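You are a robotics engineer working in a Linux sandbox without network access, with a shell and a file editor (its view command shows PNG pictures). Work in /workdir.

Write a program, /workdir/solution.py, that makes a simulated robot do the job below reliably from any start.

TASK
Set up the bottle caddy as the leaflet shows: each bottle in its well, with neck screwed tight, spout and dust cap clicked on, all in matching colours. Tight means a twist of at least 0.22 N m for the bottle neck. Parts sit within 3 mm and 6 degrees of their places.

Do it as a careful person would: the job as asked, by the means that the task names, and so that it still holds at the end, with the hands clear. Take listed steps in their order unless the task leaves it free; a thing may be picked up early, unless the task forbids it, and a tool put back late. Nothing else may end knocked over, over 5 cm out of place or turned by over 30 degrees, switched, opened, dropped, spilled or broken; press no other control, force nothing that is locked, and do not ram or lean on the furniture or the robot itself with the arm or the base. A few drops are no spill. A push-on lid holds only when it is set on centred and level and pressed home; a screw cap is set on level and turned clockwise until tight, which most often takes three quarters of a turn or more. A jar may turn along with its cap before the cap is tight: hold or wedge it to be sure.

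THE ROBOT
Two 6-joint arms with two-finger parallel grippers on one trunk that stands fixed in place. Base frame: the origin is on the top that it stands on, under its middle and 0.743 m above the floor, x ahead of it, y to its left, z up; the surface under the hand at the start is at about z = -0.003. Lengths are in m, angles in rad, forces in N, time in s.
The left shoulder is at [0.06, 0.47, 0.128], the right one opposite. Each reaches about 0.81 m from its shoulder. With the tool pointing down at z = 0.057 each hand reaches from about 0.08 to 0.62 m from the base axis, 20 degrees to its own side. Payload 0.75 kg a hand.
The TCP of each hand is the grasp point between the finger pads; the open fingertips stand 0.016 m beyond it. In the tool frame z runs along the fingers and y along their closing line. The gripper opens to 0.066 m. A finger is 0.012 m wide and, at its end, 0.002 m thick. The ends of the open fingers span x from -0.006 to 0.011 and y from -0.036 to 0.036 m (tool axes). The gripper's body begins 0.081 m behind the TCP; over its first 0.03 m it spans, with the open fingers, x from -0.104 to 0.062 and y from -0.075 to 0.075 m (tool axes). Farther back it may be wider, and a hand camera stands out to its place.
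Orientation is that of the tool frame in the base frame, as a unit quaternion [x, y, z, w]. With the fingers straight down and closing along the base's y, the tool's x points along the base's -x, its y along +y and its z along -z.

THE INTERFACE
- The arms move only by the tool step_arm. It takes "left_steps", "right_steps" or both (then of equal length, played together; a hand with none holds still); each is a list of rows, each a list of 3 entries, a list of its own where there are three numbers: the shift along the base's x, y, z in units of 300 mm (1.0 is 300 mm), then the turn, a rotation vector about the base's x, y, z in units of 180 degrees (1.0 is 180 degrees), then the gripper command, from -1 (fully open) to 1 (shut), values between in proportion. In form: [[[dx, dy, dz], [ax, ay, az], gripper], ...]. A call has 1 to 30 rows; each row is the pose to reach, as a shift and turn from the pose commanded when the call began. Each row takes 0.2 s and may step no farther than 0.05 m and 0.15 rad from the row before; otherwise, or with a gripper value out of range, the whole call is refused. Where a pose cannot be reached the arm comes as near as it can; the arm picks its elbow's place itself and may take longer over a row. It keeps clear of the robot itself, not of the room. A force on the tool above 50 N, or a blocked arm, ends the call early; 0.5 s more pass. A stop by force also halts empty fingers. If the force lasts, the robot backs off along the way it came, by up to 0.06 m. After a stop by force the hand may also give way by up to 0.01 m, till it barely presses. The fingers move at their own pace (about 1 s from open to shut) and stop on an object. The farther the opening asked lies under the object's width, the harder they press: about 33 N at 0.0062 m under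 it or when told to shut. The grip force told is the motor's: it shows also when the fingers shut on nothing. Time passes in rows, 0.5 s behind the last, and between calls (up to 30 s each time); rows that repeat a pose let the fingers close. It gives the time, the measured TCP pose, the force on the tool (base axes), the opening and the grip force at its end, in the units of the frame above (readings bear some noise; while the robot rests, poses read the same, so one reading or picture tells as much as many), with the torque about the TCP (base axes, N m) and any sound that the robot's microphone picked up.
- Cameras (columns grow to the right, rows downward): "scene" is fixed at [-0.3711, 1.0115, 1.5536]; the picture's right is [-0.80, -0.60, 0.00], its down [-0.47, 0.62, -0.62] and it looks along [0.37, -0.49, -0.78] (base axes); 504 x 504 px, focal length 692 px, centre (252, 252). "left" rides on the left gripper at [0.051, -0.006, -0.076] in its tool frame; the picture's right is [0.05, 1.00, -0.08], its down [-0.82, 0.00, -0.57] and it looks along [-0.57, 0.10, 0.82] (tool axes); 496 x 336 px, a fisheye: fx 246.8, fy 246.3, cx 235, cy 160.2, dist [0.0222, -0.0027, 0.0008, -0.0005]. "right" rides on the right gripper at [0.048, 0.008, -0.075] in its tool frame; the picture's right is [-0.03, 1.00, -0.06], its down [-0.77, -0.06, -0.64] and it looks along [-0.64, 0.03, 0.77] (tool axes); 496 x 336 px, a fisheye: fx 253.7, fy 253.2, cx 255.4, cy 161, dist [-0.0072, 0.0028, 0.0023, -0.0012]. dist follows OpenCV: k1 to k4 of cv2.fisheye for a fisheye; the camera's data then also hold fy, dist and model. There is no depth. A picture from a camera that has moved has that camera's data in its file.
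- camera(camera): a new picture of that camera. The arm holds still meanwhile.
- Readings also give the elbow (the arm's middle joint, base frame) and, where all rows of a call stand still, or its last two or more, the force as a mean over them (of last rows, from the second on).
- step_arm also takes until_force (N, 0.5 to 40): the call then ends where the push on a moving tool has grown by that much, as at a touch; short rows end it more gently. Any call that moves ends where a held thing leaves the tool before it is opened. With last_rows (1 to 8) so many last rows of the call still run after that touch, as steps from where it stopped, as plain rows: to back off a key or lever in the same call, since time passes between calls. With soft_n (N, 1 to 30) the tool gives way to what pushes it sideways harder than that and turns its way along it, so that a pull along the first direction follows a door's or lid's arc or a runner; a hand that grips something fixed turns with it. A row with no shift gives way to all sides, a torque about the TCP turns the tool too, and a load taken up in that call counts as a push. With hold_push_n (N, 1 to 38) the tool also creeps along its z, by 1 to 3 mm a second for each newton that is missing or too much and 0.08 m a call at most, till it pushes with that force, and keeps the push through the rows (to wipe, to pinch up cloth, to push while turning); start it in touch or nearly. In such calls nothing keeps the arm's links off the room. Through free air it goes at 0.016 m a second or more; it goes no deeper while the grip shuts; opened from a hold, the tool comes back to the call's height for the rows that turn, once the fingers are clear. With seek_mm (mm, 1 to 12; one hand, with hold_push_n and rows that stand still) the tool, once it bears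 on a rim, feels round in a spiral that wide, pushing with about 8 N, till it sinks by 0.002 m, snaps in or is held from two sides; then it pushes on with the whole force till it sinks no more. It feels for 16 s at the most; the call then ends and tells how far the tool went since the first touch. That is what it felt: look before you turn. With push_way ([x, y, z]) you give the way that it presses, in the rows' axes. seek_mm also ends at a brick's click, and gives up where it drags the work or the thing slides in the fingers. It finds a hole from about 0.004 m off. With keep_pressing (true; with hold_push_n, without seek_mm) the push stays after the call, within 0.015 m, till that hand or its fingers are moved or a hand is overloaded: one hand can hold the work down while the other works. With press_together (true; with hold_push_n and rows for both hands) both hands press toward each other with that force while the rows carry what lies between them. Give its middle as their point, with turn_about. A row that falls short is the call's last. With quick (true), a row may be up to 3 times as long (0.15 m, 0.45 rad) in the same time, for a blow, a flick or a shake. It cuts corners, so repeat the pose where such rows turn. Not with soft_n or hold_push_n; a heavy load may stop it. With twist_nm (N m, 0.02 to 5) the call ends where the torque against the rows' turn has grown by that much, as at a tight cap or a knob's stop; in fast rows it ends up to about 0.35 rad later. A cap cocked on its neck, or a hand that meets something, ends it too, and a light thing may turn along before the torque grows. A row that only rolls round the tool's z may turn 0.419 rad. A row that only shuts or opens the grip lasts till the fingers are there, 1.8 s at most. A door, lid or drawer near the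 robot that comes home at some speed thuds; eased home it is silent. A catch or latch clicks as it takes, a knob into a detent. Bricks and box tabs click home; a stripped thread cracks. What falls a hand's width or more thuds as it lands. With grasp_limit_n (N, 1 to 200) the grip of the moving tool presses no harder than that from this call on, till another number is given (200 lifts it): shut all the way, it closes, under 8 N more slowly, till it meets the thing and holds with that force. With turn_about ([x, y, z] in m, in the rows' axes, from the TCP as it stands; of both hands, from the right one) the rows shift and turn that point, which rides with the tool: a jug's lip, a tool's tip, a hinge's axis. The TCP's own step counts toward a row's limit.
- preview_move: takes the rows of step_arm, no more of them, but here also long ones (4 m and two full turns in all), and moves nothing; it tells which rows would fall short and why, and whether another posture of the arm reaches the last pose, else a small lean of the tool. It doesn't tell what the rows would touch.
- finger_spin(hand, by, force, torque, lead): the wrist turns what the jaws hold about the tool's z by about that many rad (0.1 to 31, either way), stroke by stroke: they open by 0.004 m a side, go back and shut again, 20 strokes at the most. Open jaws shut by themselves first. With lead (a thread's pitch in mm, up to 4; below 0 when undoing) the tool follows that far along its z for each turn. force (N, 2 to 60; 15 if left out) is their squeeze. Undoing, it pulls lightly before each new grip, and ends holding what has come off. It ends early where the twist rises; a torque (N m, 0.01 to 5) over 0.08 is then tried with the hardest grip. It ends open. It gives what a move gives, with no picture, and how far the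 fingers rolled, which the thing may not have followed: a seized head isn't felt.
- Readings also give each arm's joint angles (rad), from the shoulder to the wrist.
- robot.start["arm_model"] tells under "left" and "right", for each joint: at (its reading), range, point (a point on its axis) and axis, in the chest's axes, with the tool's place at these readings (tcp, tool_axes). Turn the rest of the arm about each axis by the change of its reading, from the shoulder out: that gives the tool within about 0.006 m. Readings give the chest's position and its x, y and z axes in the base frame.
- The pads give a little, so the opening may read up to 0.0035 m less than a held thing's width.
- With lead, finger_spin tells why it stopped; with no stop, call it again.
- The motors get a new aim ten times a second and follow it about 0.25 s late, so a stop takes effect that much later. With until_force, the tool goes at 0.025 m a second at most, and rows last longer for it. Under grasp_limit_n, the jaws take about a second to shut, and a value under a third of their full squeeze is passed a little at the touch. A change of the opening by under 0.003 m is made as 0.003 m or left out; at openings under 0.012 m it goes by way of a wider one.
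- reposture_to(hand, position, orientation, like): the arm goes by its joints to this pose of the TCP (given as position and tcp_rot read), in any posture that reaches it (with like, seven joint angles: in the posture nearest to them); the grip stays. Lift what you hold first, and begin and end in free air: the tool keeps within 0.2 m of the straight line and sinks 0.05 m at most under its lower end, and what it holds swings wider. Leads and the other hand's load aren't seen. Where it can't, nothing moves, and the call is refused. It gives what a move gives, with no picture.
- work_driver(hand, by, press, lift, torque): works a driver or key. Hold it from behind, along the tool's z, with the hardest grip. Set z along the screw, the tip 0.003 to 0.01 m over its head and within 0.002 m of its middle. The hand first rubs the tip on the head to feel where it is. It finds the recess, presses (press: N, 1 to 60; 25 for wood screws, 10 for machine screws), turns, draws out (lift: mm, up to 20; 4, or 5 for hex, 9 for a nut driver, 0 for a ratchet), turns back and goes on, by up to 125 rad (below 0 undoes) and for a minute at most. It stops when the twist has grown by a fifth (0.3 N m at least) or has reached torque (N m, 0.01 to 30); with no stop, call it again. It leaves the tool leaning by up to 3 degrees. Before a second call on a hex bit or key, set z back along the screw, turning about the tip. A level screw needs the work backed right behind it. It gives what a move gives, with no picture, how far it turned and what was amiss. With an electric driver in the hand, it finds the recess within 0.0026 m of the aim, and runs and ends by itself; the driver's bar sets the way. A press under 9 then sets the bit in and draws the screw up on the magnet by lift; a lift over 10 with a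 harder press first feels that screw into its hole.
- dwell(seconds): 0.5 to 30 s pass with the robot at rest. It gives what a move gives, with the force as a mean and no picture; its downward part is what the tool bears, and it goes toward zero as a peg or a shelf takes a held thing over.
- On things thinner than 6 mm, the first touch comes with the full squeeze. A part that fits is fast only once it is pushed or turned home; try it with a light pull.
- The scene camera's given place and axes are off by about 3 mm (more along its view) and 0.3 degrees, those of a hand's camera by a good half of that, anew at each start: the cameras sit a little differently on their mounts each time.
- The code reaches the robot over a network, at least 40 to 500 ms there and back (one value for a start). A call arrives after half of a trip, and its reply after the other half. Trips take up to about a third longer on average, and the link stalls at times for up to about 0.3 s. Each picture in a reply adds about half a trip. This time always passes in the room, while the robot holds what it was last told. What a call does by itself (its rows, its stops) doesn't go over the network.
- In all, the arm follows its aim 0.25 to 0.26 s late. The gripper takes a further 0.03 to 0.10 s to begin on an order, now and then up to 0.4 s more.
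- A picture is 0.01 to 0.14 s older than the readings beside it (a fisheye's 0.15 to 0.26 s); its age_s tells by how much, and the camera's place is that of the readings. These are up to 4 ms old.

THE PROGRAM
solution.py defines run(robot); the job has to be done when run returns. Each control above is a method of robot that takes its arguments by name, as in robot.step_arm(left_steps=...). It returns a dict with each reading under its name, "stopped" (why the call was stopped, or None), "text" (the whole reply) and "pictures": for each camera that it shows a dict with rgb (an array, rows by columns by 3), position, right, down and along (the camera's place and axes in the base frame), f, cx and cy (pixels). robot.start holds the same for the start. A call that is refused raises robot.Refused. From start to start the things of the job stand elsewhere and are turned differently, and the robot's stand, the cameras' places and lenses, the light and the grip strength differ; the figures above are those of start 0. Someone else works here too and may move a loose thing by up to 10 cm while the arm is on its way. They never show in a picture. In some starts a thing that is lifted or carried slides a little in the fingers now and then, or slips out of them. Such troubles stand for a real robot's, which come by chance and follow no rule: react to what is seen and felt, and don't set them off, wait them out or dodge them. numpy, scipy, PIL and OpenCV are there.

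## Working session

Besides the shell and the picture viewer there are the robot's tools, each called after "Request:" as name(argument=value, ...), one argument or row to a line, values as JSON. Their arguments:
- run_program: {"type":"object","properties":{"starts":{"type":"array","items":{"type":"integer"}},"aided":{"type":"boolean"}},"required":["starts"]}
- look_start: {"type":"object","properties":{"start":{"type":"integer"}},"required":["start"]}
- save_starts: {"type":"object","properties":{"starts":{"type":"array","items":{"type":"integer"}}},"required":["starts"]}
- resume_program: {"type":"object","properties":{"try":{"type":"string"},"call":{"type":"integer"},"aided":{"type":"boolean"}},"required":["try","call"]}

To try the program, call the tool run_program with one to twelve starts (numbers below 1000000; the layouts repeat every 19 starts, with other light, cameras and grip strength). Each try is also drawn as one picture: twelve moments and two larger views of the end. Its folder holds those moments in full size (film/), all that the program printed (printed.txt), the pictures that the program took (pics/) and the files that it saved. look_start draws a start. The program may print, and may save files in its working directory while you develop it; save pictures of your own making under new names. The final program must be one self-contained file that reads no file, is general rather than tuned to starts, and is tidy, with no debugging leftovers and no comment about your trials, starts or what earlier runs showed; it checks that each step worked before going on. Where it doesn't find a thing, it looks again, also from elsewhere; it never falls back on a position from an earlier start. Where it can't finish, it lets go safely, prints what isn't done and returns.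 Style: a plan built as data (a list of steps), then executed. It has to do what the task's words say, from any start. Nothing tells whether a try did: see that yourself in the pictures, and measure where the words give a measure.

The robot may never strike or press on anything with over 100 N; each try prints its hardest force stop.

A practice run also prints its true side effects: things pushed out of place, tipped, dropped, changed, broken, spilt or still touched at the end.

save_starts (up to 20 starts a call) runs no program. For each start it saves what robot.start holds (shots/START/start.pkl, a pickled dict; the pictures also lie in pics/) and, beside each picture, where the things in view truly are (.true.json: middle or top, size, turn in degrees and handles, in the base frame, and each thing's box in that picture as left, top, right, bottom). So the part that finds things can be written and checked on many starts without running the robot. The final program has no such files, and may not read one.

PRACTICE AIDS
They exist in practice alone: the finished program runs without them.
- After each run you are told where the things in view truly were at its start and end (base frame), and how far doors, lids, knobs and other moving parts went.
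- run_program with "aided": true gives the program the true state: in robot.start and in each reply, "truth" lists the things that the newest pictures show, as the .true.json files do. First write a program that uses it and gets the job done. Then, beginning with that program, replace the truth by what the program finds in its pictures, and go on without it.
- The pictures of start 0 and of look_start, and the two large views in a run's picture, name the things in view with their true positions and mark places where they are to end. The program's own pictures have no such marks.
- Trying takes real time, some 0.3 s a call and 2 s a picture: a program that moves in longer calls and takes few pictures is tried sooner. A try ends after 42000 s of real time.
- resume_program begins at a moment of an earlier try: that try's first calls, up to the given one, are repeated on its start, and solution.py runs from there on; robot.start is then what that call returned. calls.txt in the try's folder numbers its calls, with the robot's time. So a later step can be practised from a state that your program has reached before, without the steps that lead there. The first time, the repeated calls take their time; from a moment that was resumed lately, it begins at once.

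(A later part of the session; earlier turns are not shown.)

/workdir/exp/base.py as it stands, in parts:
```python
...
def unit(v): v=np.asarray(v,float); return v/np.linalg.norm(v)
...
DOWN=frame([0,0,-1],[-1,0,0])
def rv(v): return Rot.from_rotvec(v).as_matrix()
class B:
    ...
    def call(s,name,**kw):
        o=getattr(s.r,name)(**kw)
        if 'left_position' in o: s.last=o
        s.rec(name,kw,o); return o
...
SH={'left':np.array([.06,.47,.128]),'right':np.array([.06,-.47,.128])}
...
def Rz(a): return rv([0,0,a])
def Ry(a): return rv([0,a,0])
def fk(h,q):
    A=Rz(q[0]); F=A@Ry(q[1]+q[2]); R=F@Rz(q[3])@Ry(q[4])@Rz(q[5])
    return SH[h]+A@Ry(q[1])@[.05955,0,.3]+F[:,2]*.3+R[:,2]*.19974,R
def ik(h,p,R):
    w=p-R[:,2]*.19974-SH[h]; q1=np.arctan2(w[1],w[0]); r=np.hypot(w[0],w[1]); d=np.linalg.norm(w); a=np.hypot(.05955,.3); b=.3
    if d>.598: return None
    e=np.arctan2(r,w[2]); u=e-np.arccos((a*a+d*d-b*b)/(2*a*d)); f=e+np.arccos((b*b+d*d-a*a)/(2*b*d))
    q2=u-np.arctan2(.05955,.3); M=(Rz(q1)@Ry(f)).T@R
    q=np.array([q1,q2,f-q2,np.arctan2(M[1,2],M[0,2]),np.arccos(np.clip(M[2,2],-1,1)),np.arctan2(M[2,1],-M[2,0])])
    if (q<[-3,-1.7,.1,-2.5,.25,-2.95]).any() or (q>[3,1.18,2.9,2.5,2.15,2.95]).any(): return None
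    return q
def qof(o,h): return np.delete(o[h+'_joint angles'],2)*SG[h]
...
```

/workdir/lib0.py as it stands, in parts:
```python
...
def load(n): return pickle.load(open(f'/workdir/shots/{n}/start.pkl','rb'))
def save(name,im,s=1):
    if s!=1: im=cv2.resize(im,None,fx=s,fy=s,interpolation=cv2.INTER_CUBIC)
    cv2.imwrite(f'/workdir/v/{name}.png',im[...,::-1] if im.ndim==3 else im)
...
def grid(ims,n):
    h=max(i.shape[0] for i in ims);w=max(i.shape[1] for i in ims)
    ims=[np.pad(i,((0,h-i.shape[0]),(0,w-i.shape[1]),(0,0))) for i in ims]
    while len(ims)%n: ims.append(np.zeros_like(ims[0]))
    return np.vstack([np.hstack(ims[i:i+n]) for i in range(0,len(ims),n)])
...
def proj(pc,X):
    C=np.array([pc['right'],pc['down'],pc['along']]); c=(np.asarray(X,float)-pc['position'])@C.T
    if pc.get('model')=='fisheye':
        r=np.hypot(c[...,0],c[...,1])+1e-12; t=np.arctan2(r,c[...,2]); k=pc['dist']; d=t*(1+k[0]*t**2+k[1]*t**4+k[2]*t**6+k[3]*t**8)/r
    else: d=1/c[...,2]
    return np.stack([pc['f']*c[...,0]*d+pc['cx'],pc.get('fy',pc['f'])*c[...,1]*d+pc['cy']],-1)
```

View /workdir/v/a.png

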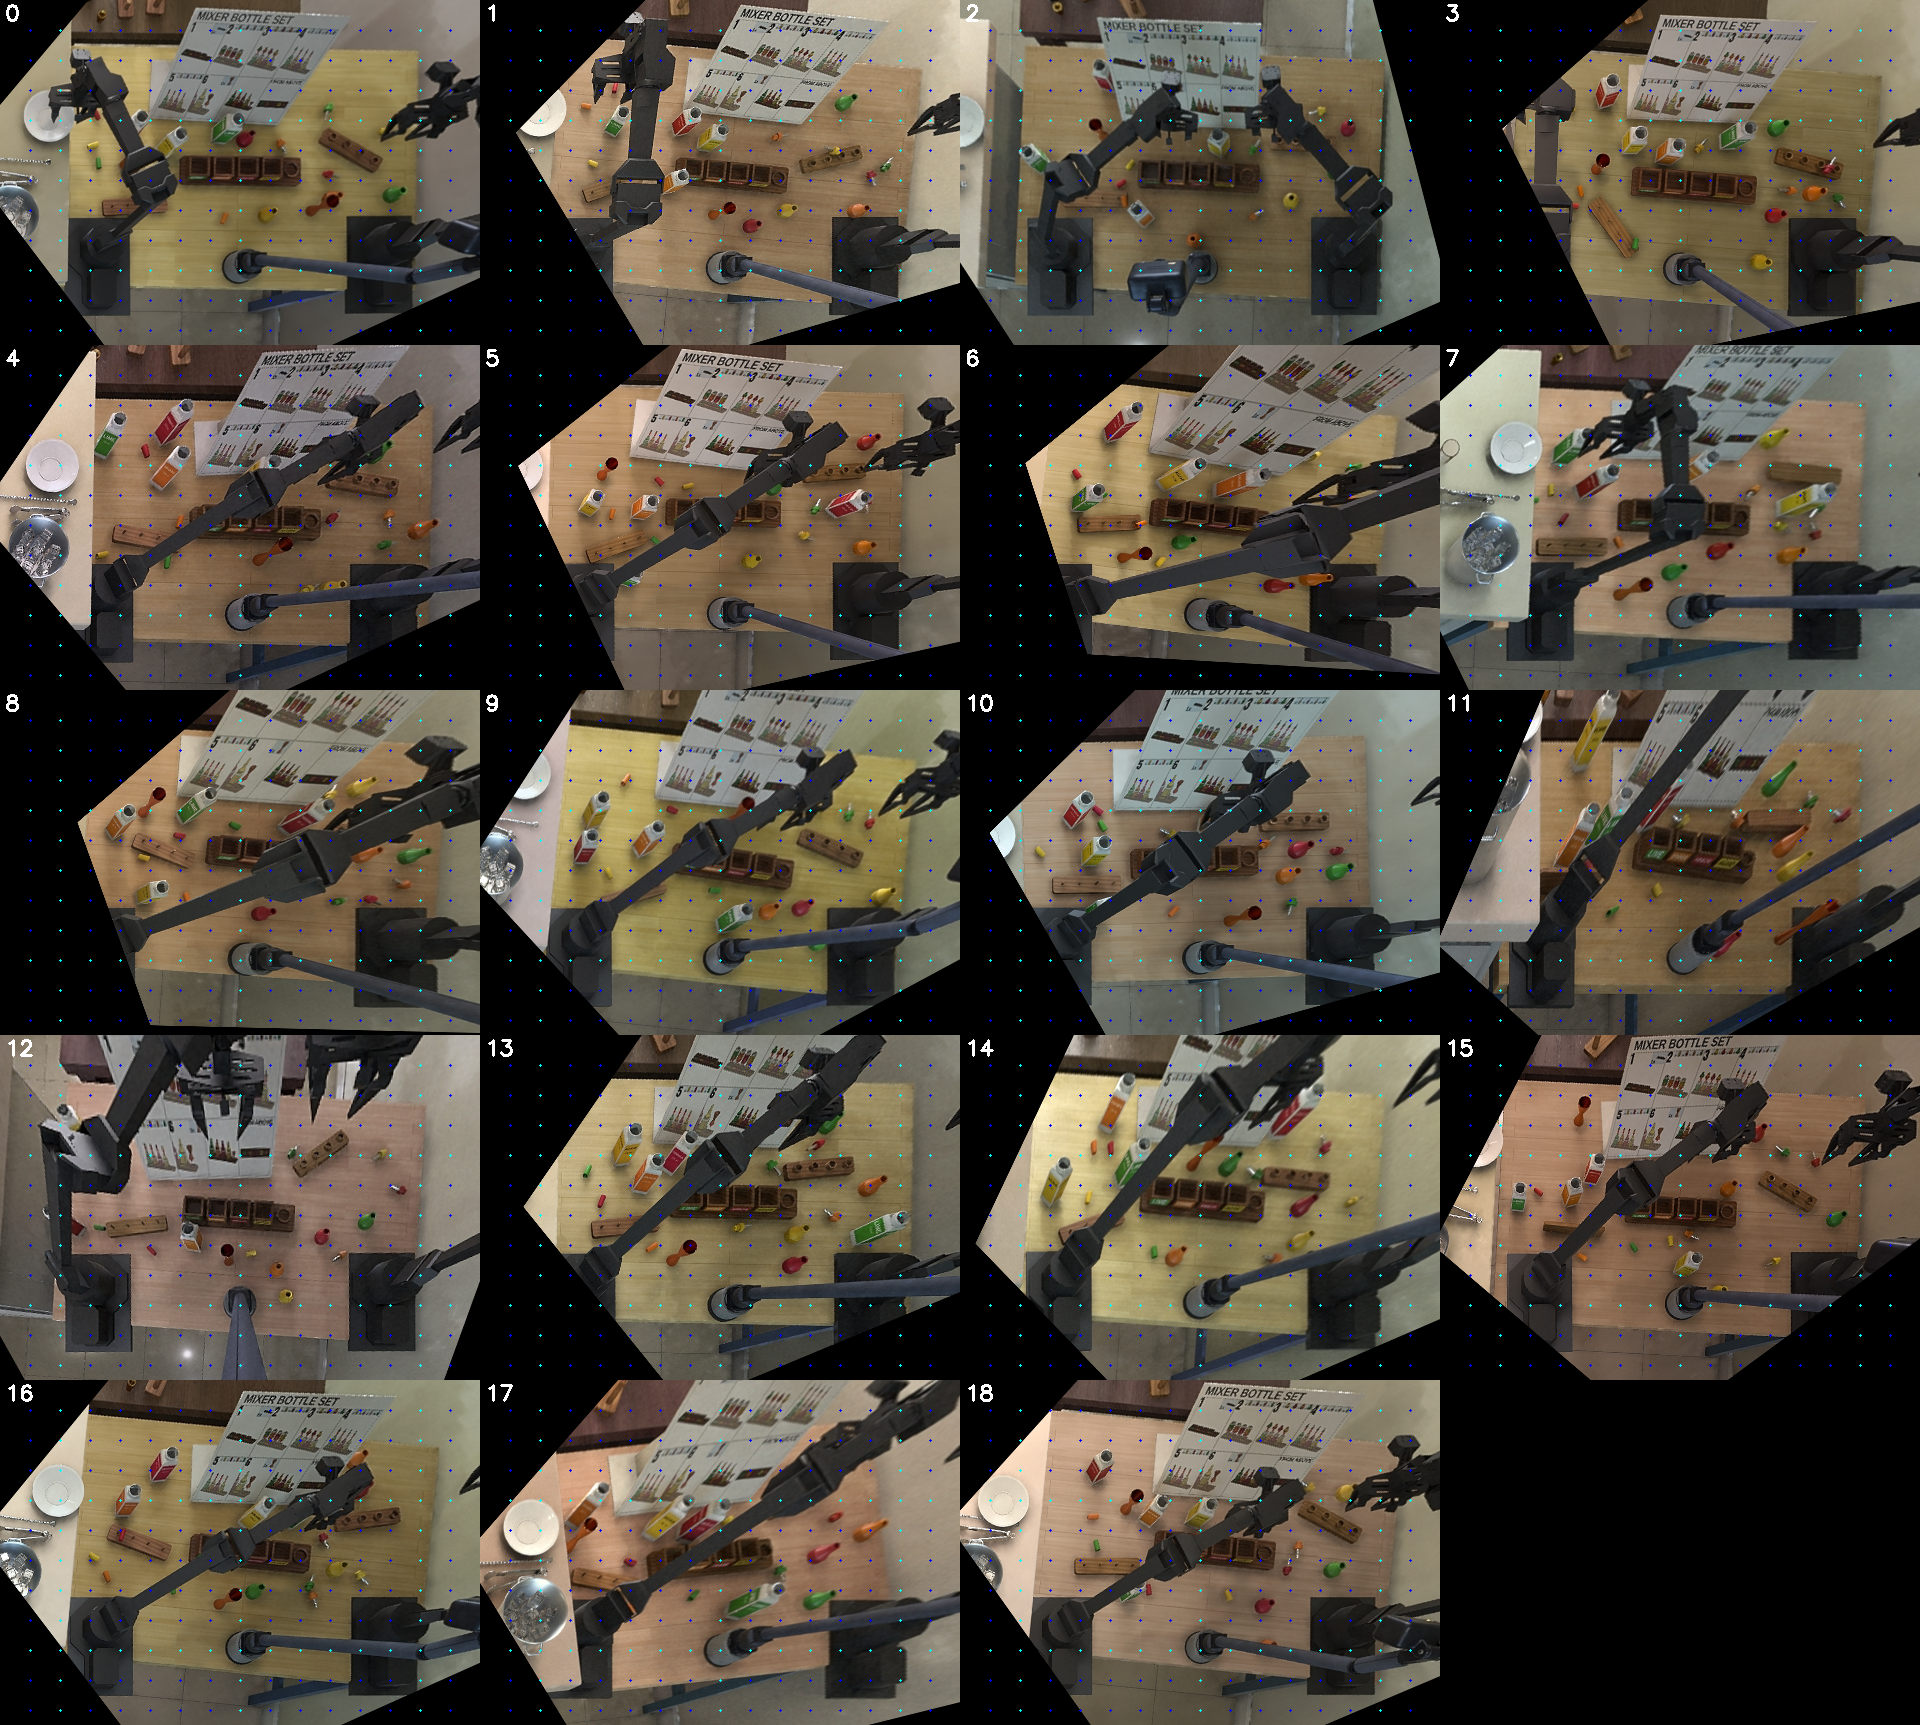

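```bash
cd /workdir; cat > exp/a2.py <<'E'
import sys; sys.path[:0]=['/workdir','/workdir/exp']
from lib0 import *
from base import *
ims=[]
for n in (3,9,0):
    L=pickle.load(open(f'runs/004_start{n}/log.pkl','rb'))
    V=[(i,kw['camera'],o) for i,(nm,kw,o,c,t) in enumerate(L) if nm=='camera' and kw['camera']!='scene']
    for i,h,o in (V[3],V[20],V[55]):
        pc=o['pictures'][h]; im=pc['rgb'].copy()
        for t in o['truth']:
            c=np.array(t['centre']); c[2]+=t['size'][2]/2*(t['tilt']==0)
            cv2.drawMarker(im,tuple(proj(pc,c).round().astype(int)),(0,255,255),0,6)
        ims.append(im)
    print({k:v for k,v in pc.items() if k!='rgb'}, o['truth'][:2])
save('a',grid(ims,3),1.25)
E
python3 exp/a2.py
```

```text
{'position': array([ 0.284 , -0.079 ,  0.2545]), 'right': array([0.9389, 0.2607, 0.2246]), 'down': array([ 0.1211, -0.8614,  0.4934]), 'along': array([ 0.3222, -0.436 , -0.8403]), 'f': 222.9, 'cx': 246.6, 'cy': 166.2, 'fy': 222.5, 'dist': array([ 0.0181, -0.0036,  0.0009, -0.0009]), 'model': 'fisheye', 'age_s': 0.259} [{'name': 'lime bottle', 'centre': [0.419, -0.154, 0.046], 'size': [0.05, 0.05, 0.11], 'yaw': -87.0, 'tilt': 0, 'foot_top_z': [-0.009, 0.102]}, {'name': 'orange bottle', 'centre': [0.369, 0.056, 0.046], 'size': [0.05, 0.05, 0.11], 'yaw': 171.0, 'tilt': 0, 'foot_top_z': [-0.009, 0.102]}]
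{'position': array([ 0.3756, -0.2401,  0.2571]), 'right': array([ 0.5004, -0.8568, -0.1246]), 'down': array([-0.8509, -0.5132,  0.1119]), 'along': array([-0.1598,  0.05  , -0.9859]), 'f': 240.1, 'cx': 242.1, 'cy': 160.7, 'fy': 239.6, 'dist': array([-0.0059,  0.0128,  0.0006, -0.0018]), 'model': 'fisheye', 'age_s': 0.202} [{'name': 'lime bottle', 'centre': [0.112, -0.014, 0.046], 'size': [0.049, 0.049, 0.11], 'yaw': 100.0, 'tilt': 0, 'foot_top_z': [-0.009, 0.101]}, {'name': 'orange bottle', 'centre': [0.368, 0.261, 0.046], 'size': [0.049, 0.049, 0.11], 'yaw': 118.0, 'tilt': 0, 'foot_top_z': [-0.009, 0.101]}]
{'position': array([ 0.3727, -0.2504,  0.2938]), 'right': array([ 0.6279, -0.7778, -0.0274]), 'down': array([-0.7527, -0.6158,  0.233 ]), 'along': array([-0.1981, -0.1256, -0.9721]), 'f': 253.7, 'cx': 255.4, 'cy': 161.0, 'fy': 253.2, 'dist': array([-0.0072,  0.0028,  0.0023, -0.0012]), 'model': 'fisheye', 'age_s': 0.221} [{'name': 'lime bottle', 'centre': [0.436, 0.065, 0.051], 'size': [0.049, 0.049, 0.108], 'yaw': 85.0, 'tilt': 0, 'foot_top_z': [-0.003, 0.105]}, {'name': 'orange bottle', 'centre': [0.33, 0.37, 0.051], 'size': [0.049, 0.049, 0.108], 'yaw': -161.0, 'tilt': 0, 'foot_top_z': [-0.003, 0.105]}]
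```

View /workdir/v/a.png

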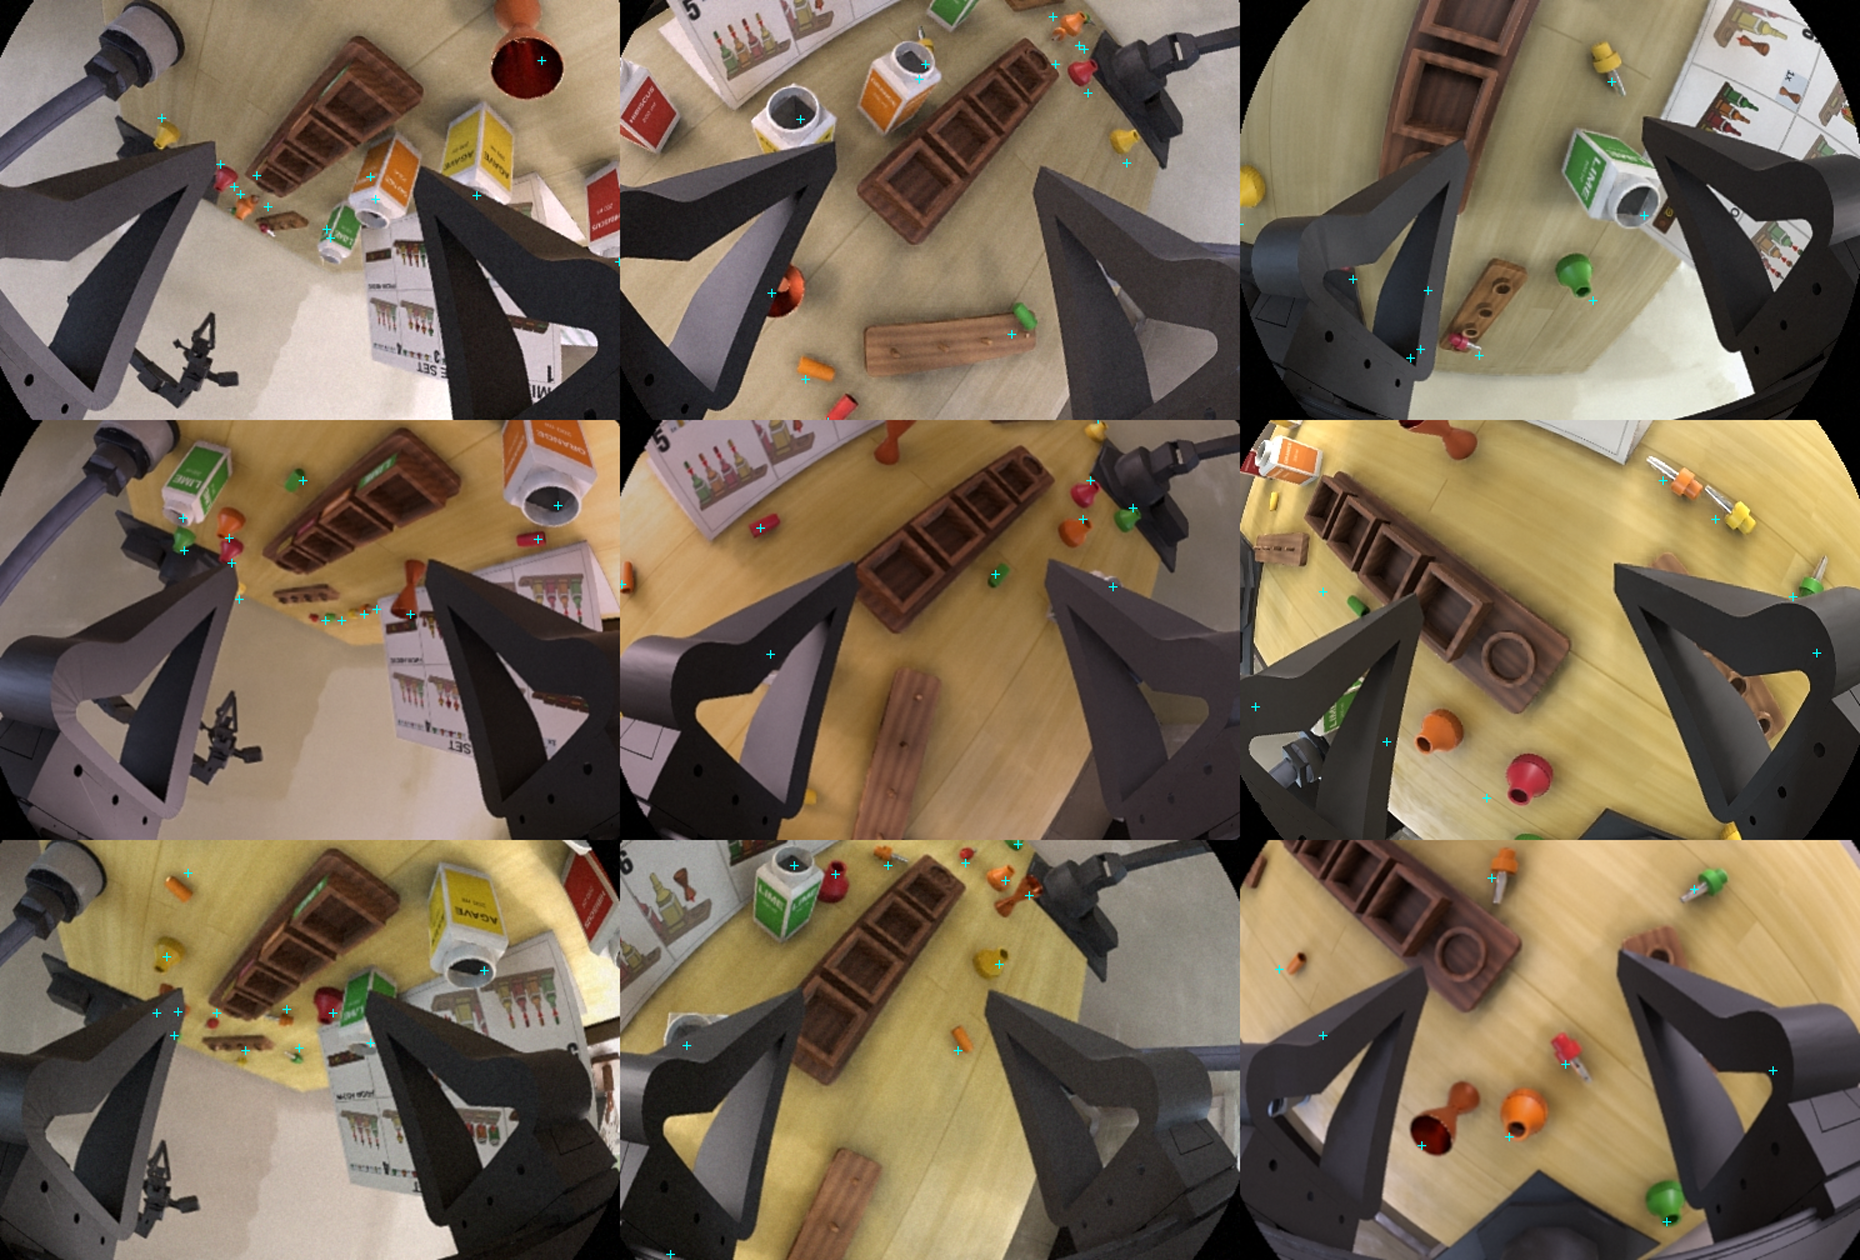

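```bash
cd /workdir; cat >> lib0.py <<'E'
def rays(pc,uv):
    x=(uv[...,0]-pc['cx'])/pc['f']; y=(uv[...,1]-pc['cy'])/pc.get('fy',pc['f']); d=np.hypot(x,y)+1e-12
    if pc.get('model')=='fisheye':
        k=pc['dist']; t=d.copy()
        for _ in range(8): t=d/(1+k[0]*t**2+k[1]*t**4+k[2]*t**6+k[3]*t**8)
    else: t=np.arctan(d)
    return np.stack([x/d*np.sin(t),y/d*np.sin(t),np.cos(t)],-1)
E
cat > exp/ba.py <<'E'
import sys; sys.path[:0]=['/workdir','/workdir/exp']
from lib0 import *
from base import *
import scipy.sparse as sp, scipy.sparse.linalg as spl
def skew(v):
    z=np.zeros(len(v)); return np.stack([z,-v[:,2],v[:,1],v[:,2],z,-v[:,0],-v[:,1],v[:,0],z],-1).reshape(-1,3,3)
def ba(run,h):
    L=pickle.load(open(f'runs/{run}/log.pkl','rb'))
    V=[];last=None
    for i,(nm,kw,o,c,t) in enumerate(L):
        if 'left_position' in o: last=o
        if nm=='camera' and kw['camera']==h and 'leant' not in last['text']: V.append(dict(pc=o['pictures'][h],o=last,cmd=c[h],i=i))
    sift=cv2.SIFT_create(contrastThreshold=.012,enable_precise_upscale=True)
    G=[cv2.cvtColor(v['pc']['rgb'],cv2.COLOR_RGB2GRAY) for v in V]
    m=cv2.erode((np.percentile(G,80,axis=0)>np.percentile(np.percentile(G,80,axis=0)[:80,150:350],10)*.82).astype('u1'),np.ones((9,9)))
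    for v,g in zip(V,G):
        k,d=sift.detectAndCompute(g,m); v['r']=rays(v['pc'],np.array([a.pt for a in k])+OFF); v['d']=np.sqrt(d/d.sum(1,keepdims=True))
        v['R']=Rot.from_matrix(np.array([v['pc'][a] for a in ('right','down','along')]).T).as_matrix(); v['p']=v['pc']['position'].copy(); v['R0']=v['R'].copy(); v['p0']=v['p'].copy()
    par={}
    def find(a):
        while par.setdefault(a,a)!=a: a=par[a]
        return a
    bf=cv2.BFMatcher()
    for i in range(len(V)):
        for j in range(i):
            M=[(a.queryIdx,a.trainIdx) for a,b in bf.knnMatch(V[i]['d'],V[j]['d'],2) if a.distance<.75*b.distance]
            M=np.array([a for a in M if np.linalg.norm(V[i]['r'][a[0]]-V[j]['r'][a[1]])>.02])
            if len(M)<15: continue
            a=V[i]['r'][M[:,0]];b=V[j]['r'][M[:,1]]
            E,inl=cv2.findEssentialMat(a[:,:2]/a[:,2:],b[:,:2]/b[:,2:],np.eye(3),cv2.RANSAC,.999,.004)
            if inl is None or inl.sum()<12: continue
            for x,y in M[inl[:,0]>0]: par[find((i,x))]=find((j,y))
    T={}
    for a in list(par): T.setdefault(find(a),[]).append(a)
    T=[t for t in T.values() if len(t)>=3 and len({a[0] for a in t})==len(t)]
    X=[];ob=[]
    for t in T:
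        A=sum(np.eye(3)-np.outer(*[V[i]['R']@V[i]['r'][k]]*2) for i,k in t); b=sum((np.eye(3)-np.outer(*[V[i]['R']@V[i]['r'][k]]*2))@V[i]['p'] for i,k in t)
        x=np.linalg.solve(A,b)
        if all(unit(x-V[i]['p'])@V[i]['R']@V[i]['r'][k]>.985 and np.linalg.norm(x-V[i]['p'])>.08 for i,k in t): ob+=[(i,len(X),V[i]['r'][k]) for i,k in t]; X.append(x)
    X=np.array(X); vi=np.array([o[0] for o in ob]); xi=np.array([o[1] for o in ob]); r=np.array([o[2] for o in ob]); n=len(V)
    R=np.array([v['R'] for v in V]); P=np.array([v['p'] for v in V]); R0=R.copy();P0=P.copy()
    for it in range(40):
        d=X[xi]-P[vi]; D=np.linalg.norm(d,axis=1); u=d/D[:,None]; w=np.einsum('nij,nj->ni',R[vi],r); e=(u-w)*240
        s=max(.6,20*.75**it); W=1/np.sqrt(1+(e**2).sum(1)/s**2)/.4
        Jx=(np.eye(3)-u[:,:,None]*u[:,None])/D[:,None,None]*240
        Jb=np.concatenate([-Jx,skew(w)*240,Jx],2)*W[:,None,None]
        cols=np.concatenate([vi[:,None]*6+np.arange(6),6*n+xi[:,None]*3+np.arange(3)],1)
        J=sp.csr_matrix((Jb.ravel(),(np.repeat(np.arange(3*len(vi)),9),np.repeat(cols,3,0).ravel())),shape=(3*len(vi),6*n+3*len(X)))
        pw=np.r_[np.tile([1/.02]*3+[1/.1]*3,n),np.ones(3*len(X))*10]**2
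        pe=np.r_[np.c_[P-P0,Rot.from_matrix(R@R0.transpose(0,2,1)).as_rotvec()].ravel(),np.zeros(3*len(X))]
        dx=spl.spsolve((J.T@J+sp.diags(pw)).tocsc(),-J.T@(e*W[:,None]).ravel()-pw*pe)
        c=dx[:6*n].reshape(n,6); P=P+c[:,:3]; R=Rot.from_rotvec(c[:,3:]).as_matrix()@R; X=X+dx[6*n:].reshape(-1,3)
    E=np.linalg.norm(e,axis=1); print(run,h,len(X),len(vi),'med',np.median(E),np.bincount(vi[E<1],minlength=n))
    for i,v in enumerate(V): v['R']=R[i];v['p']=P[i];v['n']=((vi==i)&(E<1)).sum(); del v['d']
    pickle.dump((V,X,vi[E<1.2],xi[E<1.2],r[E<1.2]),open(f'exp/ba_{run}_{h}.pkl','wb'))
OFF=0.5
if __name__=='__main__':
    for n in (3,9,0):
        for h in ('left','right'): ba(f'004_start{n}',h)
E
time python3 exp/ba.py; cat > exp/a3.py <<'E'
import sys; sys.path[:0]=['/workdir','/workdir/exp']
from lib0 import *
from base import *
from scipy.optimize import least_squares
for n in (3,9,0):
  for h in ('left','right'):
    V=[v for v in pickle.load(open(f'exp/ba_004_start{n}_{h}.pkl','rb'))[0] if v['n']>35]
    for v in V:
        v['q']=qof(v['o'],h); p,R=fk(h,v['q']); v['c']=R.T@(v['p0']-p); v['C']=R.T@v['R0']
    def res(x):
        out=[]
        for v in V:
            p,R=fk(h,v['q']+np.r_[0,x[7:12]]); G=rv(x[3:6])
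            out.append(np.r_[(G@(v['p']-[.3,0,.3])*(1+x[6])+[.3,0,.3]+x[:3]-p-R@v['c'])*1000,np.degrees(Rot.from_matrix(G@v['R']@(R@v['C']).T).as_rotvec())*4])
        return np.ravel(out)
    s=least_squares(res,np.zeros(12),loss='soft_l1'); e=s.fun.reshape(-1,6)/[1,1,1,4,4,4]
    print(n,h,len(V),np.std([v['c'] for v in V],0)*1000,np.degrees(s.x[7:]).round(1),s.x[:7],e.std(0))
E
python3 exp/a3.py
```

```text
004_start3 left 945 4749 med 0.24257549258855504 [145 117  98 111 121 115 146  67 100 216 105 108 108 162 153 163 155 153 104  43  89 184 109  87 149 120  56 118   4  42 102 162 160  83  81 142]
004_start3 right 765 3594 med 0.27409786869125924 [126 122 119 161 112 114 113 134  86  77  61  67  46  58  94  99 111  97 129 145 143 116  98  85  97 112 117  57 130]
004_start9 left 1034 5248 med 0.23600464836019264 [241 113 164 157 125 110 168  47  66 169 110 152 112 146 186 197 146 185 102  46 110 249 156 126 194 127  69  84   2  54  99 177 169  88  61 158]
004_start9 right 932 4707 med 0.28347089587927893 [132 155 201 198 191 171 192 189 210 205 115 126  75 150 206 220 216 165 125 127 129 141 106  85 148  62  23  82   0]
004_start0 left 935 4692 med 0.2510044212279306 [176  88 101 123 152 138 155  62  78 173 164 125 111 141 162 175 138 117 111  33 116 146 106  98 130  66  81 109   0  54  95 154 124  60  32 169]
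004_start0 right 854 4090 med 0.27941373718195484 [170 147 140 142 117 137 167 191 188 189  98 103  64 174 169 214 219 203 198 171 117  66  59  98  32  20   0]
3 left 35 [0.2735 0.2189 0.2737] [ 0.1 -0.5  3.6  2.   0.3] [ 0.0012  0.0034 -0.0053  0.0356 -0.0262 -0.0049  0.0037] [1.362  1.1285 0.8079 0.1698 0.1206 0.11  ]
3 right 29 [0.2807 0.2513 0.25  ] [ 0.3 -0.  -1.3  1.8 -1.7] [-0.0094  0.0048 -0.0067 -0.0231  0.0005  0.0257  0.0323] [0.9899 0.9628 0.6905 0.1184 0.1355 0.0746]
9 left 35 [0.288  0.1606 0.2093] [ 0.6  0.5  0.  -1.5 -0.2] [ 0.0033 -0.0028 -0.008   0.0059  0.0036  0.0039  0.0061] [1.5109 1.1878 1.1221 0.1109 0.094  0.0759]
9 right 27 [0.1838 0.2031 0.2946] [-0.2 -0.2  6.6 -1.2  0. ] [ 0.0032  0.1498  0.0757  0.0778 -0.0182 -0.0564  0.3885] [1.7    0.8008 0.9255 0.133  0.1577 0.1331]
0 left 33 [0.2393 0.1866 0.2471] [-0.2 -0.3  3.  -0.4 -0.5] [ 0.0047  0.0005  0.0007  0.0136 -0.0332  0.0046  0.0062] [2.0297 1.7332 0.9994 0.0937 0.1165 0.104 ]
0 right 24 [0.2119 0.2213 0.2453] [ 0.   0.3  4.1  1.  -2.2] [-0.051   0.1928  0.0551  0.0656 -0.0152  0.0062  0.4913] [1.2014 0.6665 0.7632 0.1526 0.0823 0.1034]
real	2m42.951s
user	2m57.976s
sys	0m3.484s
```

```bash
cd /workdir; cat > exp/a3.py <<'E'
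import sys; sys.path[:0]=['/workdir','/workdir/exp']
from lib0 import *
from base import *
from scipy.optimize import least_squares
def chain(h,q):
    A=Rz(q[0]); F=A@Ry(q[1]+q[2]); G=F@Rz(q[3]); R=G@Ry(q[4])@Rz(q[5]); S=SH[h]; E=S+A@Ry(q[1])@[.05955,0,.3]; W=E+F[:,2]*.3
    ax=[np.array([0,0,1.]),A[:,1],A[:,1],F[:,2],G[:,1],R[:,2]]; pt=[S,S,E,W,W,W]
    ms=[(1,.8,S+(E-S)*.68),(2,.8,E+F[:,2]*.105),(3,.32,E+F[:,2]*.25),(4,.41,W+R[:,2]*.047),(5,.7,W+R[:,2]*.11-R[:,0]*.015)]
    return np.array([sum(np.cross(c-pt[j],[0,0,-9.81*m])@ax[j] for k,m,c in ms if k>=j) for j in range(6)])
for n in (3,9,0):
  for h in ('left','right'):
    V=[v for v in pickle.load(open(f'exp/ba_004_start{n}_{h}.pkl','rb'))[0] if v['n']>55]
    for v in V:
        v['q']=qof(v['o'],h); p,R=fk(h,v['q']); v['c']=R.T@(v['p0']-p); v['C']=R.T@v['R0']; v['t']=chain(h,v['q'])
        v['lag']=ik(h,*v['cmd'])-v['q'] if h=='left' else np.zeros(6)
    for name,use in dict(off=[],cam=['cam'],grav=['cam','g'],bl=['cam','g','b'],lag=['cam','g','l']).items():
        def res(x):
            out=[]
            for v in V:
                p,R=fk(h,v['q']+np.r_[0,x[7:12]]+('g' in use)*x[18:24]*v['t']+('b' in use)*x[24:30]*np.tanh(v['t']/.1)+('l' in use)*x[24:30]*np.tanh(v['lag']/.01)); G=rv(x[3:6]); k='cam' in use
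                out.append(np.r_[(G@(v['p']-[.3,0,.3])*(1+x[6])+[.3,0,.3]+x[:3]-p-R@(v['c']+k*x[12:15]))*1000,np.degrees(Rot.from_matrix(G@v['R']@(R@rv(k*x[15:18])@v['C']).T).as_rotvec())*4])
            return np.r_[np.ravel(out),x[12:15]/.004,x[15:18]/.006,x[18:30]/.03]
        s=least_squares(res,np.zeros(30),loss='soft_l1',x_scale=.01); e=s.fun[:-18].reshape(-1,6)/[1,1,1,4,4,4];x=s.x
        print(n,h,name,np.degrees(x[7:12]).round(1),(x[12:15]*1e3).round(1),np.degrees(x[18:]).round(2),e.std(0).round(2))
E
python3 exp/a3.py
```

```text
3 left off [ 0.1 -0.5  3.6  2.   0.3] [0. 0. 0.] [0. 0. 0. 0. 0. 0. 0. 0. 0. 0. 0. 0.] [1.4  1.1  0.78 0.18 0.12 0.11]
3 left cam [ 0.2 -0.4  3.5  2.   0.3] [ 0.7  1.8 -0.7] [0. 0. 0. 0. 0. 0. 0. 0. 0. 0. 0. 0.] [0.43 0.4  0.78 0.07 0.11 0.07]
3 left grav [ 0.2 -1.   3.5  2.   0.3] [ 0.8  1.8 -0.8] [-0.   -0.    0.1  -0.09 -0.07 -0.04  0.    0.    0.    0.    0.    0.  ] [0.43 0.4  0.76 0.08 0.11 0.07]
3 left bl [ 0.2 -0.9  3.5  2.   0.3] [ 0.8  1.8 -0.8] [ 0.   -0.    0.09 -0.09 -0.04 -0.08 -0.    0.06 -0.    0.01 -0.01  0.01] [0.43 0.4  0.76 0.08 0.11 0.07]
3 left lag [ 0.2 -1.   3.5  2.   0.3] [ 0.7  1.8 -0.8] [-0.   -0.01  0.09 -0.09 -0.09 -0.08 -0.05 -0.03 -0.04 -0.05 -0.03 -0.07] [0.4  0.4  0.78 0.07 0.11 0.07]
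3 right off [ 0.3 -0.  -1.3  1.8 -1.7] [0. 0. 0.] [0. 0. 0. 0. 0. 0. 0. 0. 0. 0. 0. 0.] [0.99 0.98 0.7  0.12 0.14 0.08]
3 right cam [ 0.  -0.1 -1.3  1.8 -1.6] [-1.3  0.3 -0.7] [0. 0. 0. 0. 0. 0. 0. 0. 0. 0. 0. 0.] [0.42 0.45 0.4  0.1  0.12 0.07]
3 right grav [-0.   0.  -1.4  1.8 -1.6] [-1.3  0.4 -0.9] [ 0.   -0.01 -0.03 -0.22 -0.08  0.61  0.    0.    0.    0.    0.    0.  ] [0.41 0.45 0.38 0.1  0.11 0.06]
3 right bl [-0.  -0.1 -1.4  1.8 -1.7] [-1.3  0.3 -0.8] [ 0.   -0.01 -0.01 -0.14  0.16 -0.01  0.   -0.02  0.   -0.04 -0.08  0.11] [0.41 0.45 0.38 0.09 0.11 0.06]
3 right lag [-0.   0.  -1.4  1.8 -1.6] [-1.3  0.4 -0.9] [ 0.   -0.01 -0.03 -0.22 -0.08  0.61  0.    0.    0.    0.    0.    0.  ] [0.41 0.45 0.38 0.1  0.11 0.06]
9 left off [ 0.6  0.5  0.  -1.5 -0.2] [0. 0. 0.] [0. 0. 0. 0. 0. 0. 0. 0. 0. 0. 0. 0.] [1.55 1.09 1.11 0.11 0.08 0.08]
9 left cam [ 0.5  0.6 -0.1 -1.6 -0.4] [ 0.4  2.1 -0.1] [0. 0. 0. 0. 0. 0. 0. 0. 0. 0. 0. 0.] [0.47 0.36 0.59 0.08 0.07 0.08]
9 left grav [ 0.5  1.4 -0.1 -1.5 -0.4] [ 0.4  2.1 -0.3] [-0.    0.   -0.14 -0.08 -0.02  0.21  0.    0.    0.    0.    0.    0.  ] [0.46 0.34 0.56 0.08 0.07 0.07]
9 left bl [ 0.6  1.2 -0.1 -1.5 -0.4] [ 0.4  2.1 -0.4] [ 0.    0.   -0.11 -0.08 -0.18  0.02 -0.   -0.15 -0.   -0.02  0.05  0.02] [0.41 0.33 0.54 0.08 0.07 0.08]
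9 left lag [ 0.5  1.5 -0.1 -1.5 -0.4] [ 0.4  2.1 -0.3] [ 0.    0.   -0.15 -0.09 -0.02  0.39  0.   -0.   -0.03 -0.01  0.01  0.02] [0.46 0.34 0.52 0.09 0.07 0.07]
9 right off [-0.2 -0.2  6.6 -1.2  0. ] [0. 0. 0.] [0. 0. 0. 0. 0. 0. 0. 0. 0. 0. 0. 0.] [1.7  0.8  0.93 0.13 0.16 0.13]
9 right cam [-0.1 -0.   6.6 -1.3 -0.1] [-1.7  0.1 -2.8] [0. 0. 0. 0. 0. 0. 0. 0. 0. 0. 0. 0.] [0.39 0.36 0.53 0.1  0.16 0.13]
9 right grav [-0.1  0.   6.7 -1.3 -0. ] [-1.7  0.1 -2.7] [-0.    0.01 -0.01  0.08  0.07  1.12  0.    0.    0.    0.    0.    0.  ] [0.39 0.35 0.53 0.1  0.15 0.13]
9 right bl [-0.1  0.1  6.8 -1.3 -0. ] [-1.7  0.1 -2.7] [-0.    0.01 -0.01  0.06  0.18  0.11 -0.   -0.    0.    0.13 -0.1   0.17] [0.38 0.35 0.52 0.09 0.14 0.13]
9 right lag [-0.1  0.   6.7 -1.3 -0. ] [-1.7  0.1 -2.7] [-0.    0.01 -0.01  0.08  0.07  1.12  0.    0.    0.    0.    0.    0.  ] [0.39 0.35 0.53 0.1  0.15 0.13]
0 left off [-0.2 -0.3  2.9 -0.4 -0.6] [0. 0. 0.] [0. 0. 0. 0. 0. 0. 0. 0. 0. 0. 0. 0.] [2.05 1.51 1.   0.09 0.12 0.1 ]
0 left cam [-0.1 -0.3  2.8 -0.4 -0.7] [ 2.3  2.5 -4. ] [0. 0. 0. 0. 0. 0. 0. 0. 0. 0. 0. 0.] [0.49 0.44 0.59 0.07 0.11 0.09]
0 left grav [-0.1 -0.4  2.8 -0.4 -0.7] [ 2.4  2.5 -4.2] [0.   0.01 0.03 0.06 0.07 0.01 0.   0.   0.   0.   0.   0.  ] [0.49 0.42 0.57 0.07 0.11 0.09]
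0 left bl [-0.2 -0.4  2.8 -0.4 -0.7] [ 2.4  2.5 -4.1] [-0.    0.01  0.03  0.17  0.08  0.05  0.    0.09  0.   -0.04  0.    0.01] [0.47 0.42 0.57 0.07 0.11 0.09]
0 left lag [-0.1 -0.2  2.8 -0.5 -0.7] [ 2.3  2.6 -4.1] [-0.    0.01 -0.    0.08  0.02  0.39  0.   -0.   -0.05  0.04 -0.03  0.07] [0.48 0.42 0.52 0.08 0.11 0.08]
0 right off [ 0.   0.3  4.1  1.  -2.2] [0. 0. 0.] [0. 0. 0. 0. 0. 0. 0. 0. 0. 0. 0. 0.] [1.2  0.67 0.76 0.15 0.08 0.1 ]
0 right cam [ 0.2  0.2  4.1  1.1 -2.3] [ 0.8  0.4 -3.5] [0. 0. 0. 0. 0. 0. 0. 0. 0. 0. 0. 0.] [0.43 0.52 0.37 0.14 0.08 0.08]
0 right grav [ 0.2  0.1  4.1  1.1 -2.3] [ 0.8  0.5 -3.3] [-0.   -0.    0.02  0.09  0.09  0.09  0.    0.    0.    0.    0.    0.  ] [0.43 0.52 0.36 0.14 0.07 0.08]
0 right bl [ 0.3  0.1  4.5  1.1 -2.3] [ 0.7  0.4 -3.3] [ 0.   -0.    0.02  0.02  0.22 -0.04 -0.   -0.    0.    0.47 -0.08  0.03] [0.44 0.53 0.35 0.13 0.07 0.08]
0 right lag [ 0.2  0.1  4.1  1.1 -2.3] [ 0.8  0.5 -3.3] [-0.   -0.    0.02  0.09  0.09  0.09  0.    0.    0.    0.    0.    0.  ] [0.43 0.52 0.36 0.14 0.07 0.08]
```

```bash
cd /workdir; cat > exp/e3.py <<'E'
def main(b):
    for h,s in (('left',1),('right',-1)):
        p=np.array([.28,.14*s,.25])
        o=b.call('reposture_to',hand=h,position=list(p),orientation=list(Rot.from_matrix(DOWN).as_quat())); b.cmd[h]=(p,DOWN)
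        print([l for l in o['text'].split('\n') if not l.startswith(('left_','right_','chest'))],o[h+'_position'])
    q0={h:ik(h,*b.cmd[h]) for h in SH}
    def go(dq,n=2):
        kw={}
        for h in SH:
            p0,R0=b.cmd[h]; p,R=b.cmd[h]=fk(h,q0[h]+dq); kw[h+'_steps']=[[list((p-p0)/.3),list(Rot.from_matrix(R@R0.T).as_rotvec()/np.pi),-1]]*n
        b.call('step_arm',**kw)
    u=np.array([1,1,-1,2,2,2.])
    for a in [.01,.02,.03,.03,.03]+list(np.arange(.026,-.031,-.004))+list(np.arange(-.026,.01,.004))+list(np.arange(.011,.02,.001)):
        go(u*a)
    b.call('dwell',seconds=3); b.call('dwell',seconds=10)
    for a in (-.01,-.01,.02,.02,-.01,.02,0.0,-.02,-.03):
        go(u*a,1)
        b.call('dwell',seconds=1)
E
cat exp/base.py exp/e3.py > solution.py; cat > exp/a4.py <<'E'
import sys; sys.path[:0]=['/workdir','/workdir/exp']
from lib0 import *
from base import *
for n in (3,9,0):
    L=pickle.load(open(f'runs/004_start{n}/log.pkl','rb')); h='left'; A=[];prev=None
    for nm,kw,o,c,t in L:
        if 'left_steps' in kw:
            qc=ik(h,*c[h]); q=qof(o,h)
            if prev is not None: A.append((qc-prev,qc-q))
            prev=qc
    A=np.array(A)
    print(n)
    for j in range(6):
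        u=A[A[:,0,j]>.08,1,j]*1e3; d=A[A[:,0,j]<-.08,1,j]*1e3; print(j,'up %.1f +-%.1f  down %.1f +-%.1f'%(u.mean(),u.std(),d.mean(),d.std()))
E
python3 exp/a4.py
```

```text
3
0 up 0.0 +-13.0  down -3.6 +-11.1
1 up -0.0 +-9.3  down -13.2 +-9.3
2 up 15.7 +-10.9  down 0.5 +-8.4
3 up 3.5 +-18.3  down -6.5 +-31.2
4 up -3.4 +-12.8  down -17.7 +-14.5
5 up 1.0 +-26.4  down -7.6 +-31.7
9
0 up -3.6 +-11.8  down -6.3 +-10.4
1 up 9.4 +-13.4  down -6.2 +-17.8
2 up 24.0 +-10.9  down 5.1 +-12.7
3 up 9.9 +-17.2  down -2.6 +-34.4
4 up -23.0 +-21.2  down -36.1 +-25.6
5 up 3.6 +-28.0  down -2.4 +-36.7
0
0 up 2.0 +-11.2  down -3.0 +-9.3
1 up 2.4 +-9.2  down -10.4 +-10.0
2 up 15.4 +-8.0  down 1.5 +-12.7
3 up 1.9 +-20.7  down -11.1 +-27.5
4 up -8.3 +-12.6  down -16.8 +-8.3
5 up 1.0 +-22.8  down -8.2 +-33.7
```

Request:
run_program(
  starts=[3],
)

```text
start 3: the program ran to its end; ended at 81 s after 60 calls; force stops 0; side effects: none; picture: runs/005_start3/film.png
truly, at the start (base frame, m): lime bottle middle [0.419, -0.154, 0.046], turned -87.0 degrees; orange bottle middle [0.369, 0.056, 0.046], turned 171.0 degrees; hibiscus bottle middle [0.558, 0.251, 0.046], turned 107.0 degrees; agave bottle middle [0.405, 0.168, 0.046], turned 0.0 degrees; copper jigger middle [0.33, 0.275, 0.036], turned -166.0 degrees; bottle neck middle [0.461, -0.314, 0.015], turned 109.0 degrees; pour spout middle [0.222, -0.521, 0.004], turned -54.0 degrees; dust cap middle [0.084, 0.153, 0.013], turned 72.0 degrees; bottle neck middle [0.247, -0.432, 0.015], turned -91.0 degrees; pour spout middle [0.257, -0.345, 0.004], turned -69.0 degrees; dust cap middle [0.255, 0.329, -0.001], turned 107.0 degrees; bottle neck middle [0.175, -0.307, 0.015], turned 60.0 degrees; pour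 spout middle [0.334, -0.474, 0.018], turned 148.0 degrees; dust cap middle [0.209, 0.354, -0.001], turned 170.0 degrees; bottle neck middle [0.022, -0.26, 0.015], turned 126.0 degrees; pour spout middle [0.404, -0.065, 0.004], turned -131.0 degrees
truly, at the end (base frame, m): lime bottle middle [0.419, -0.154, 0.046], turned -87.0 degrees; orange bottle middle [0.369, 0.056, 0.046], turned 171.0 degrees; hibiscus bottle middle [0.558, 0.251, 0.046], turned 107.0 degrees; agave bottle middle [0.405, 0.168, 0.046], turned 0.0 degrees; copper jigger middle [0.33, 0.275, 0.036], turned -166.0 degrees; bottle neck middle [0.461, -0.314, 0.015], turned 109.0 degrees; pour spout middle [0.222, -0.521, 0.004], turned -54.0 degrees; dust cap middle [0.084, 0.153, 0.013], turned 72.0 degrees; bottle neck middle [0.247, -0.432, 0.015], turned -91.0 degrees; pour spout middle [0.257, -0.345, 0.004], turned -69.0 degrees; dust cap middle [0.255, 0.329, -0.001], turned 107.0 degrees; bottle neck middle [0.175, -0.307, 0.015], turned 60.0 degrees; pour spout middle [0.334, -0.474, 0.018], turned 148.0 degrees; dust cap middle [0.209, 0.354, -0.001], turned 170.0 degrees; bottle neck middle [0.022, -0.26, 0.015], turned 126.0 degrees; pour spout middle [0.404, -0.065, 0.004], turned -131.0 degrees
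['clock: 1.9'] [0.2794, 0.1411, 0.2437]
['clock: 3.2'] [0.2783, -0.1433, 0.2441]
```

```bash
cd /workdir; cat >> lib0.py <<'E'
def plot(series,w=600,h=260,title=''):
    im=np.full((h,w,3),255,np.uint8); xs=np.concatenate([s[0] for s in series]); ys=np.concatenate([s[1] for s in series])
    x0,x1,y0,y1=xs.min(),xs.max(),ys.min(),ys.max()+1e-9
    for (x,y),c in zip(series,[(0,0,255),(255,0,0),(0,150,0),(200,0,200),(0,0,0),(255,140,0)]*9):
        P=np.c_[10+(np.array(x)-x0)/(x1-x0)*(w-20),h-10-(np.array(y)-y0)/(y1-y0)*(h-30)].round().astype(np.int32); cv2.polylines(im,[P],False,c)
        for p in P: cv2.circle(im,tuple(p),2,c,-1)
    cv2.putText(im,f'{title} x[{x0:.3g},{x1:.3g}] y[{y0:.3g},{y1:.3g}]',(5,14),0,.45,(0,0,0)); cv2.rectangle(im,(0,0),(w-1,h-1),(0,0,0)); return im
E
cat > exp/a4.py <<'E'
import sys; sys.path[:0]=['/workdir','/workdir/exp']
from lib0 import *
from base import *
L=pickle.load(open(sys.argv[1]+'/log.pkl','rb'))[3:]
ims=[]
for h in SH:
    t=[l[2]['clock'] for l in L]; qc=np.array([ik(h,*l[3][h]) for l in L]); q=np.array([qof(l[2],h) for l in L])
    for j in range(6): ims.append(plot([(t,1e3*(qc[:,j]-qc[0,j])),(t,1e3*(q[:,j]-qc[0,j]))],500,220,title=f'{h}{j+1}'))
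save('a',grid(ims,3))
E
python3 exp/a4.py runs/005_start3
```

```text
(no output)
```

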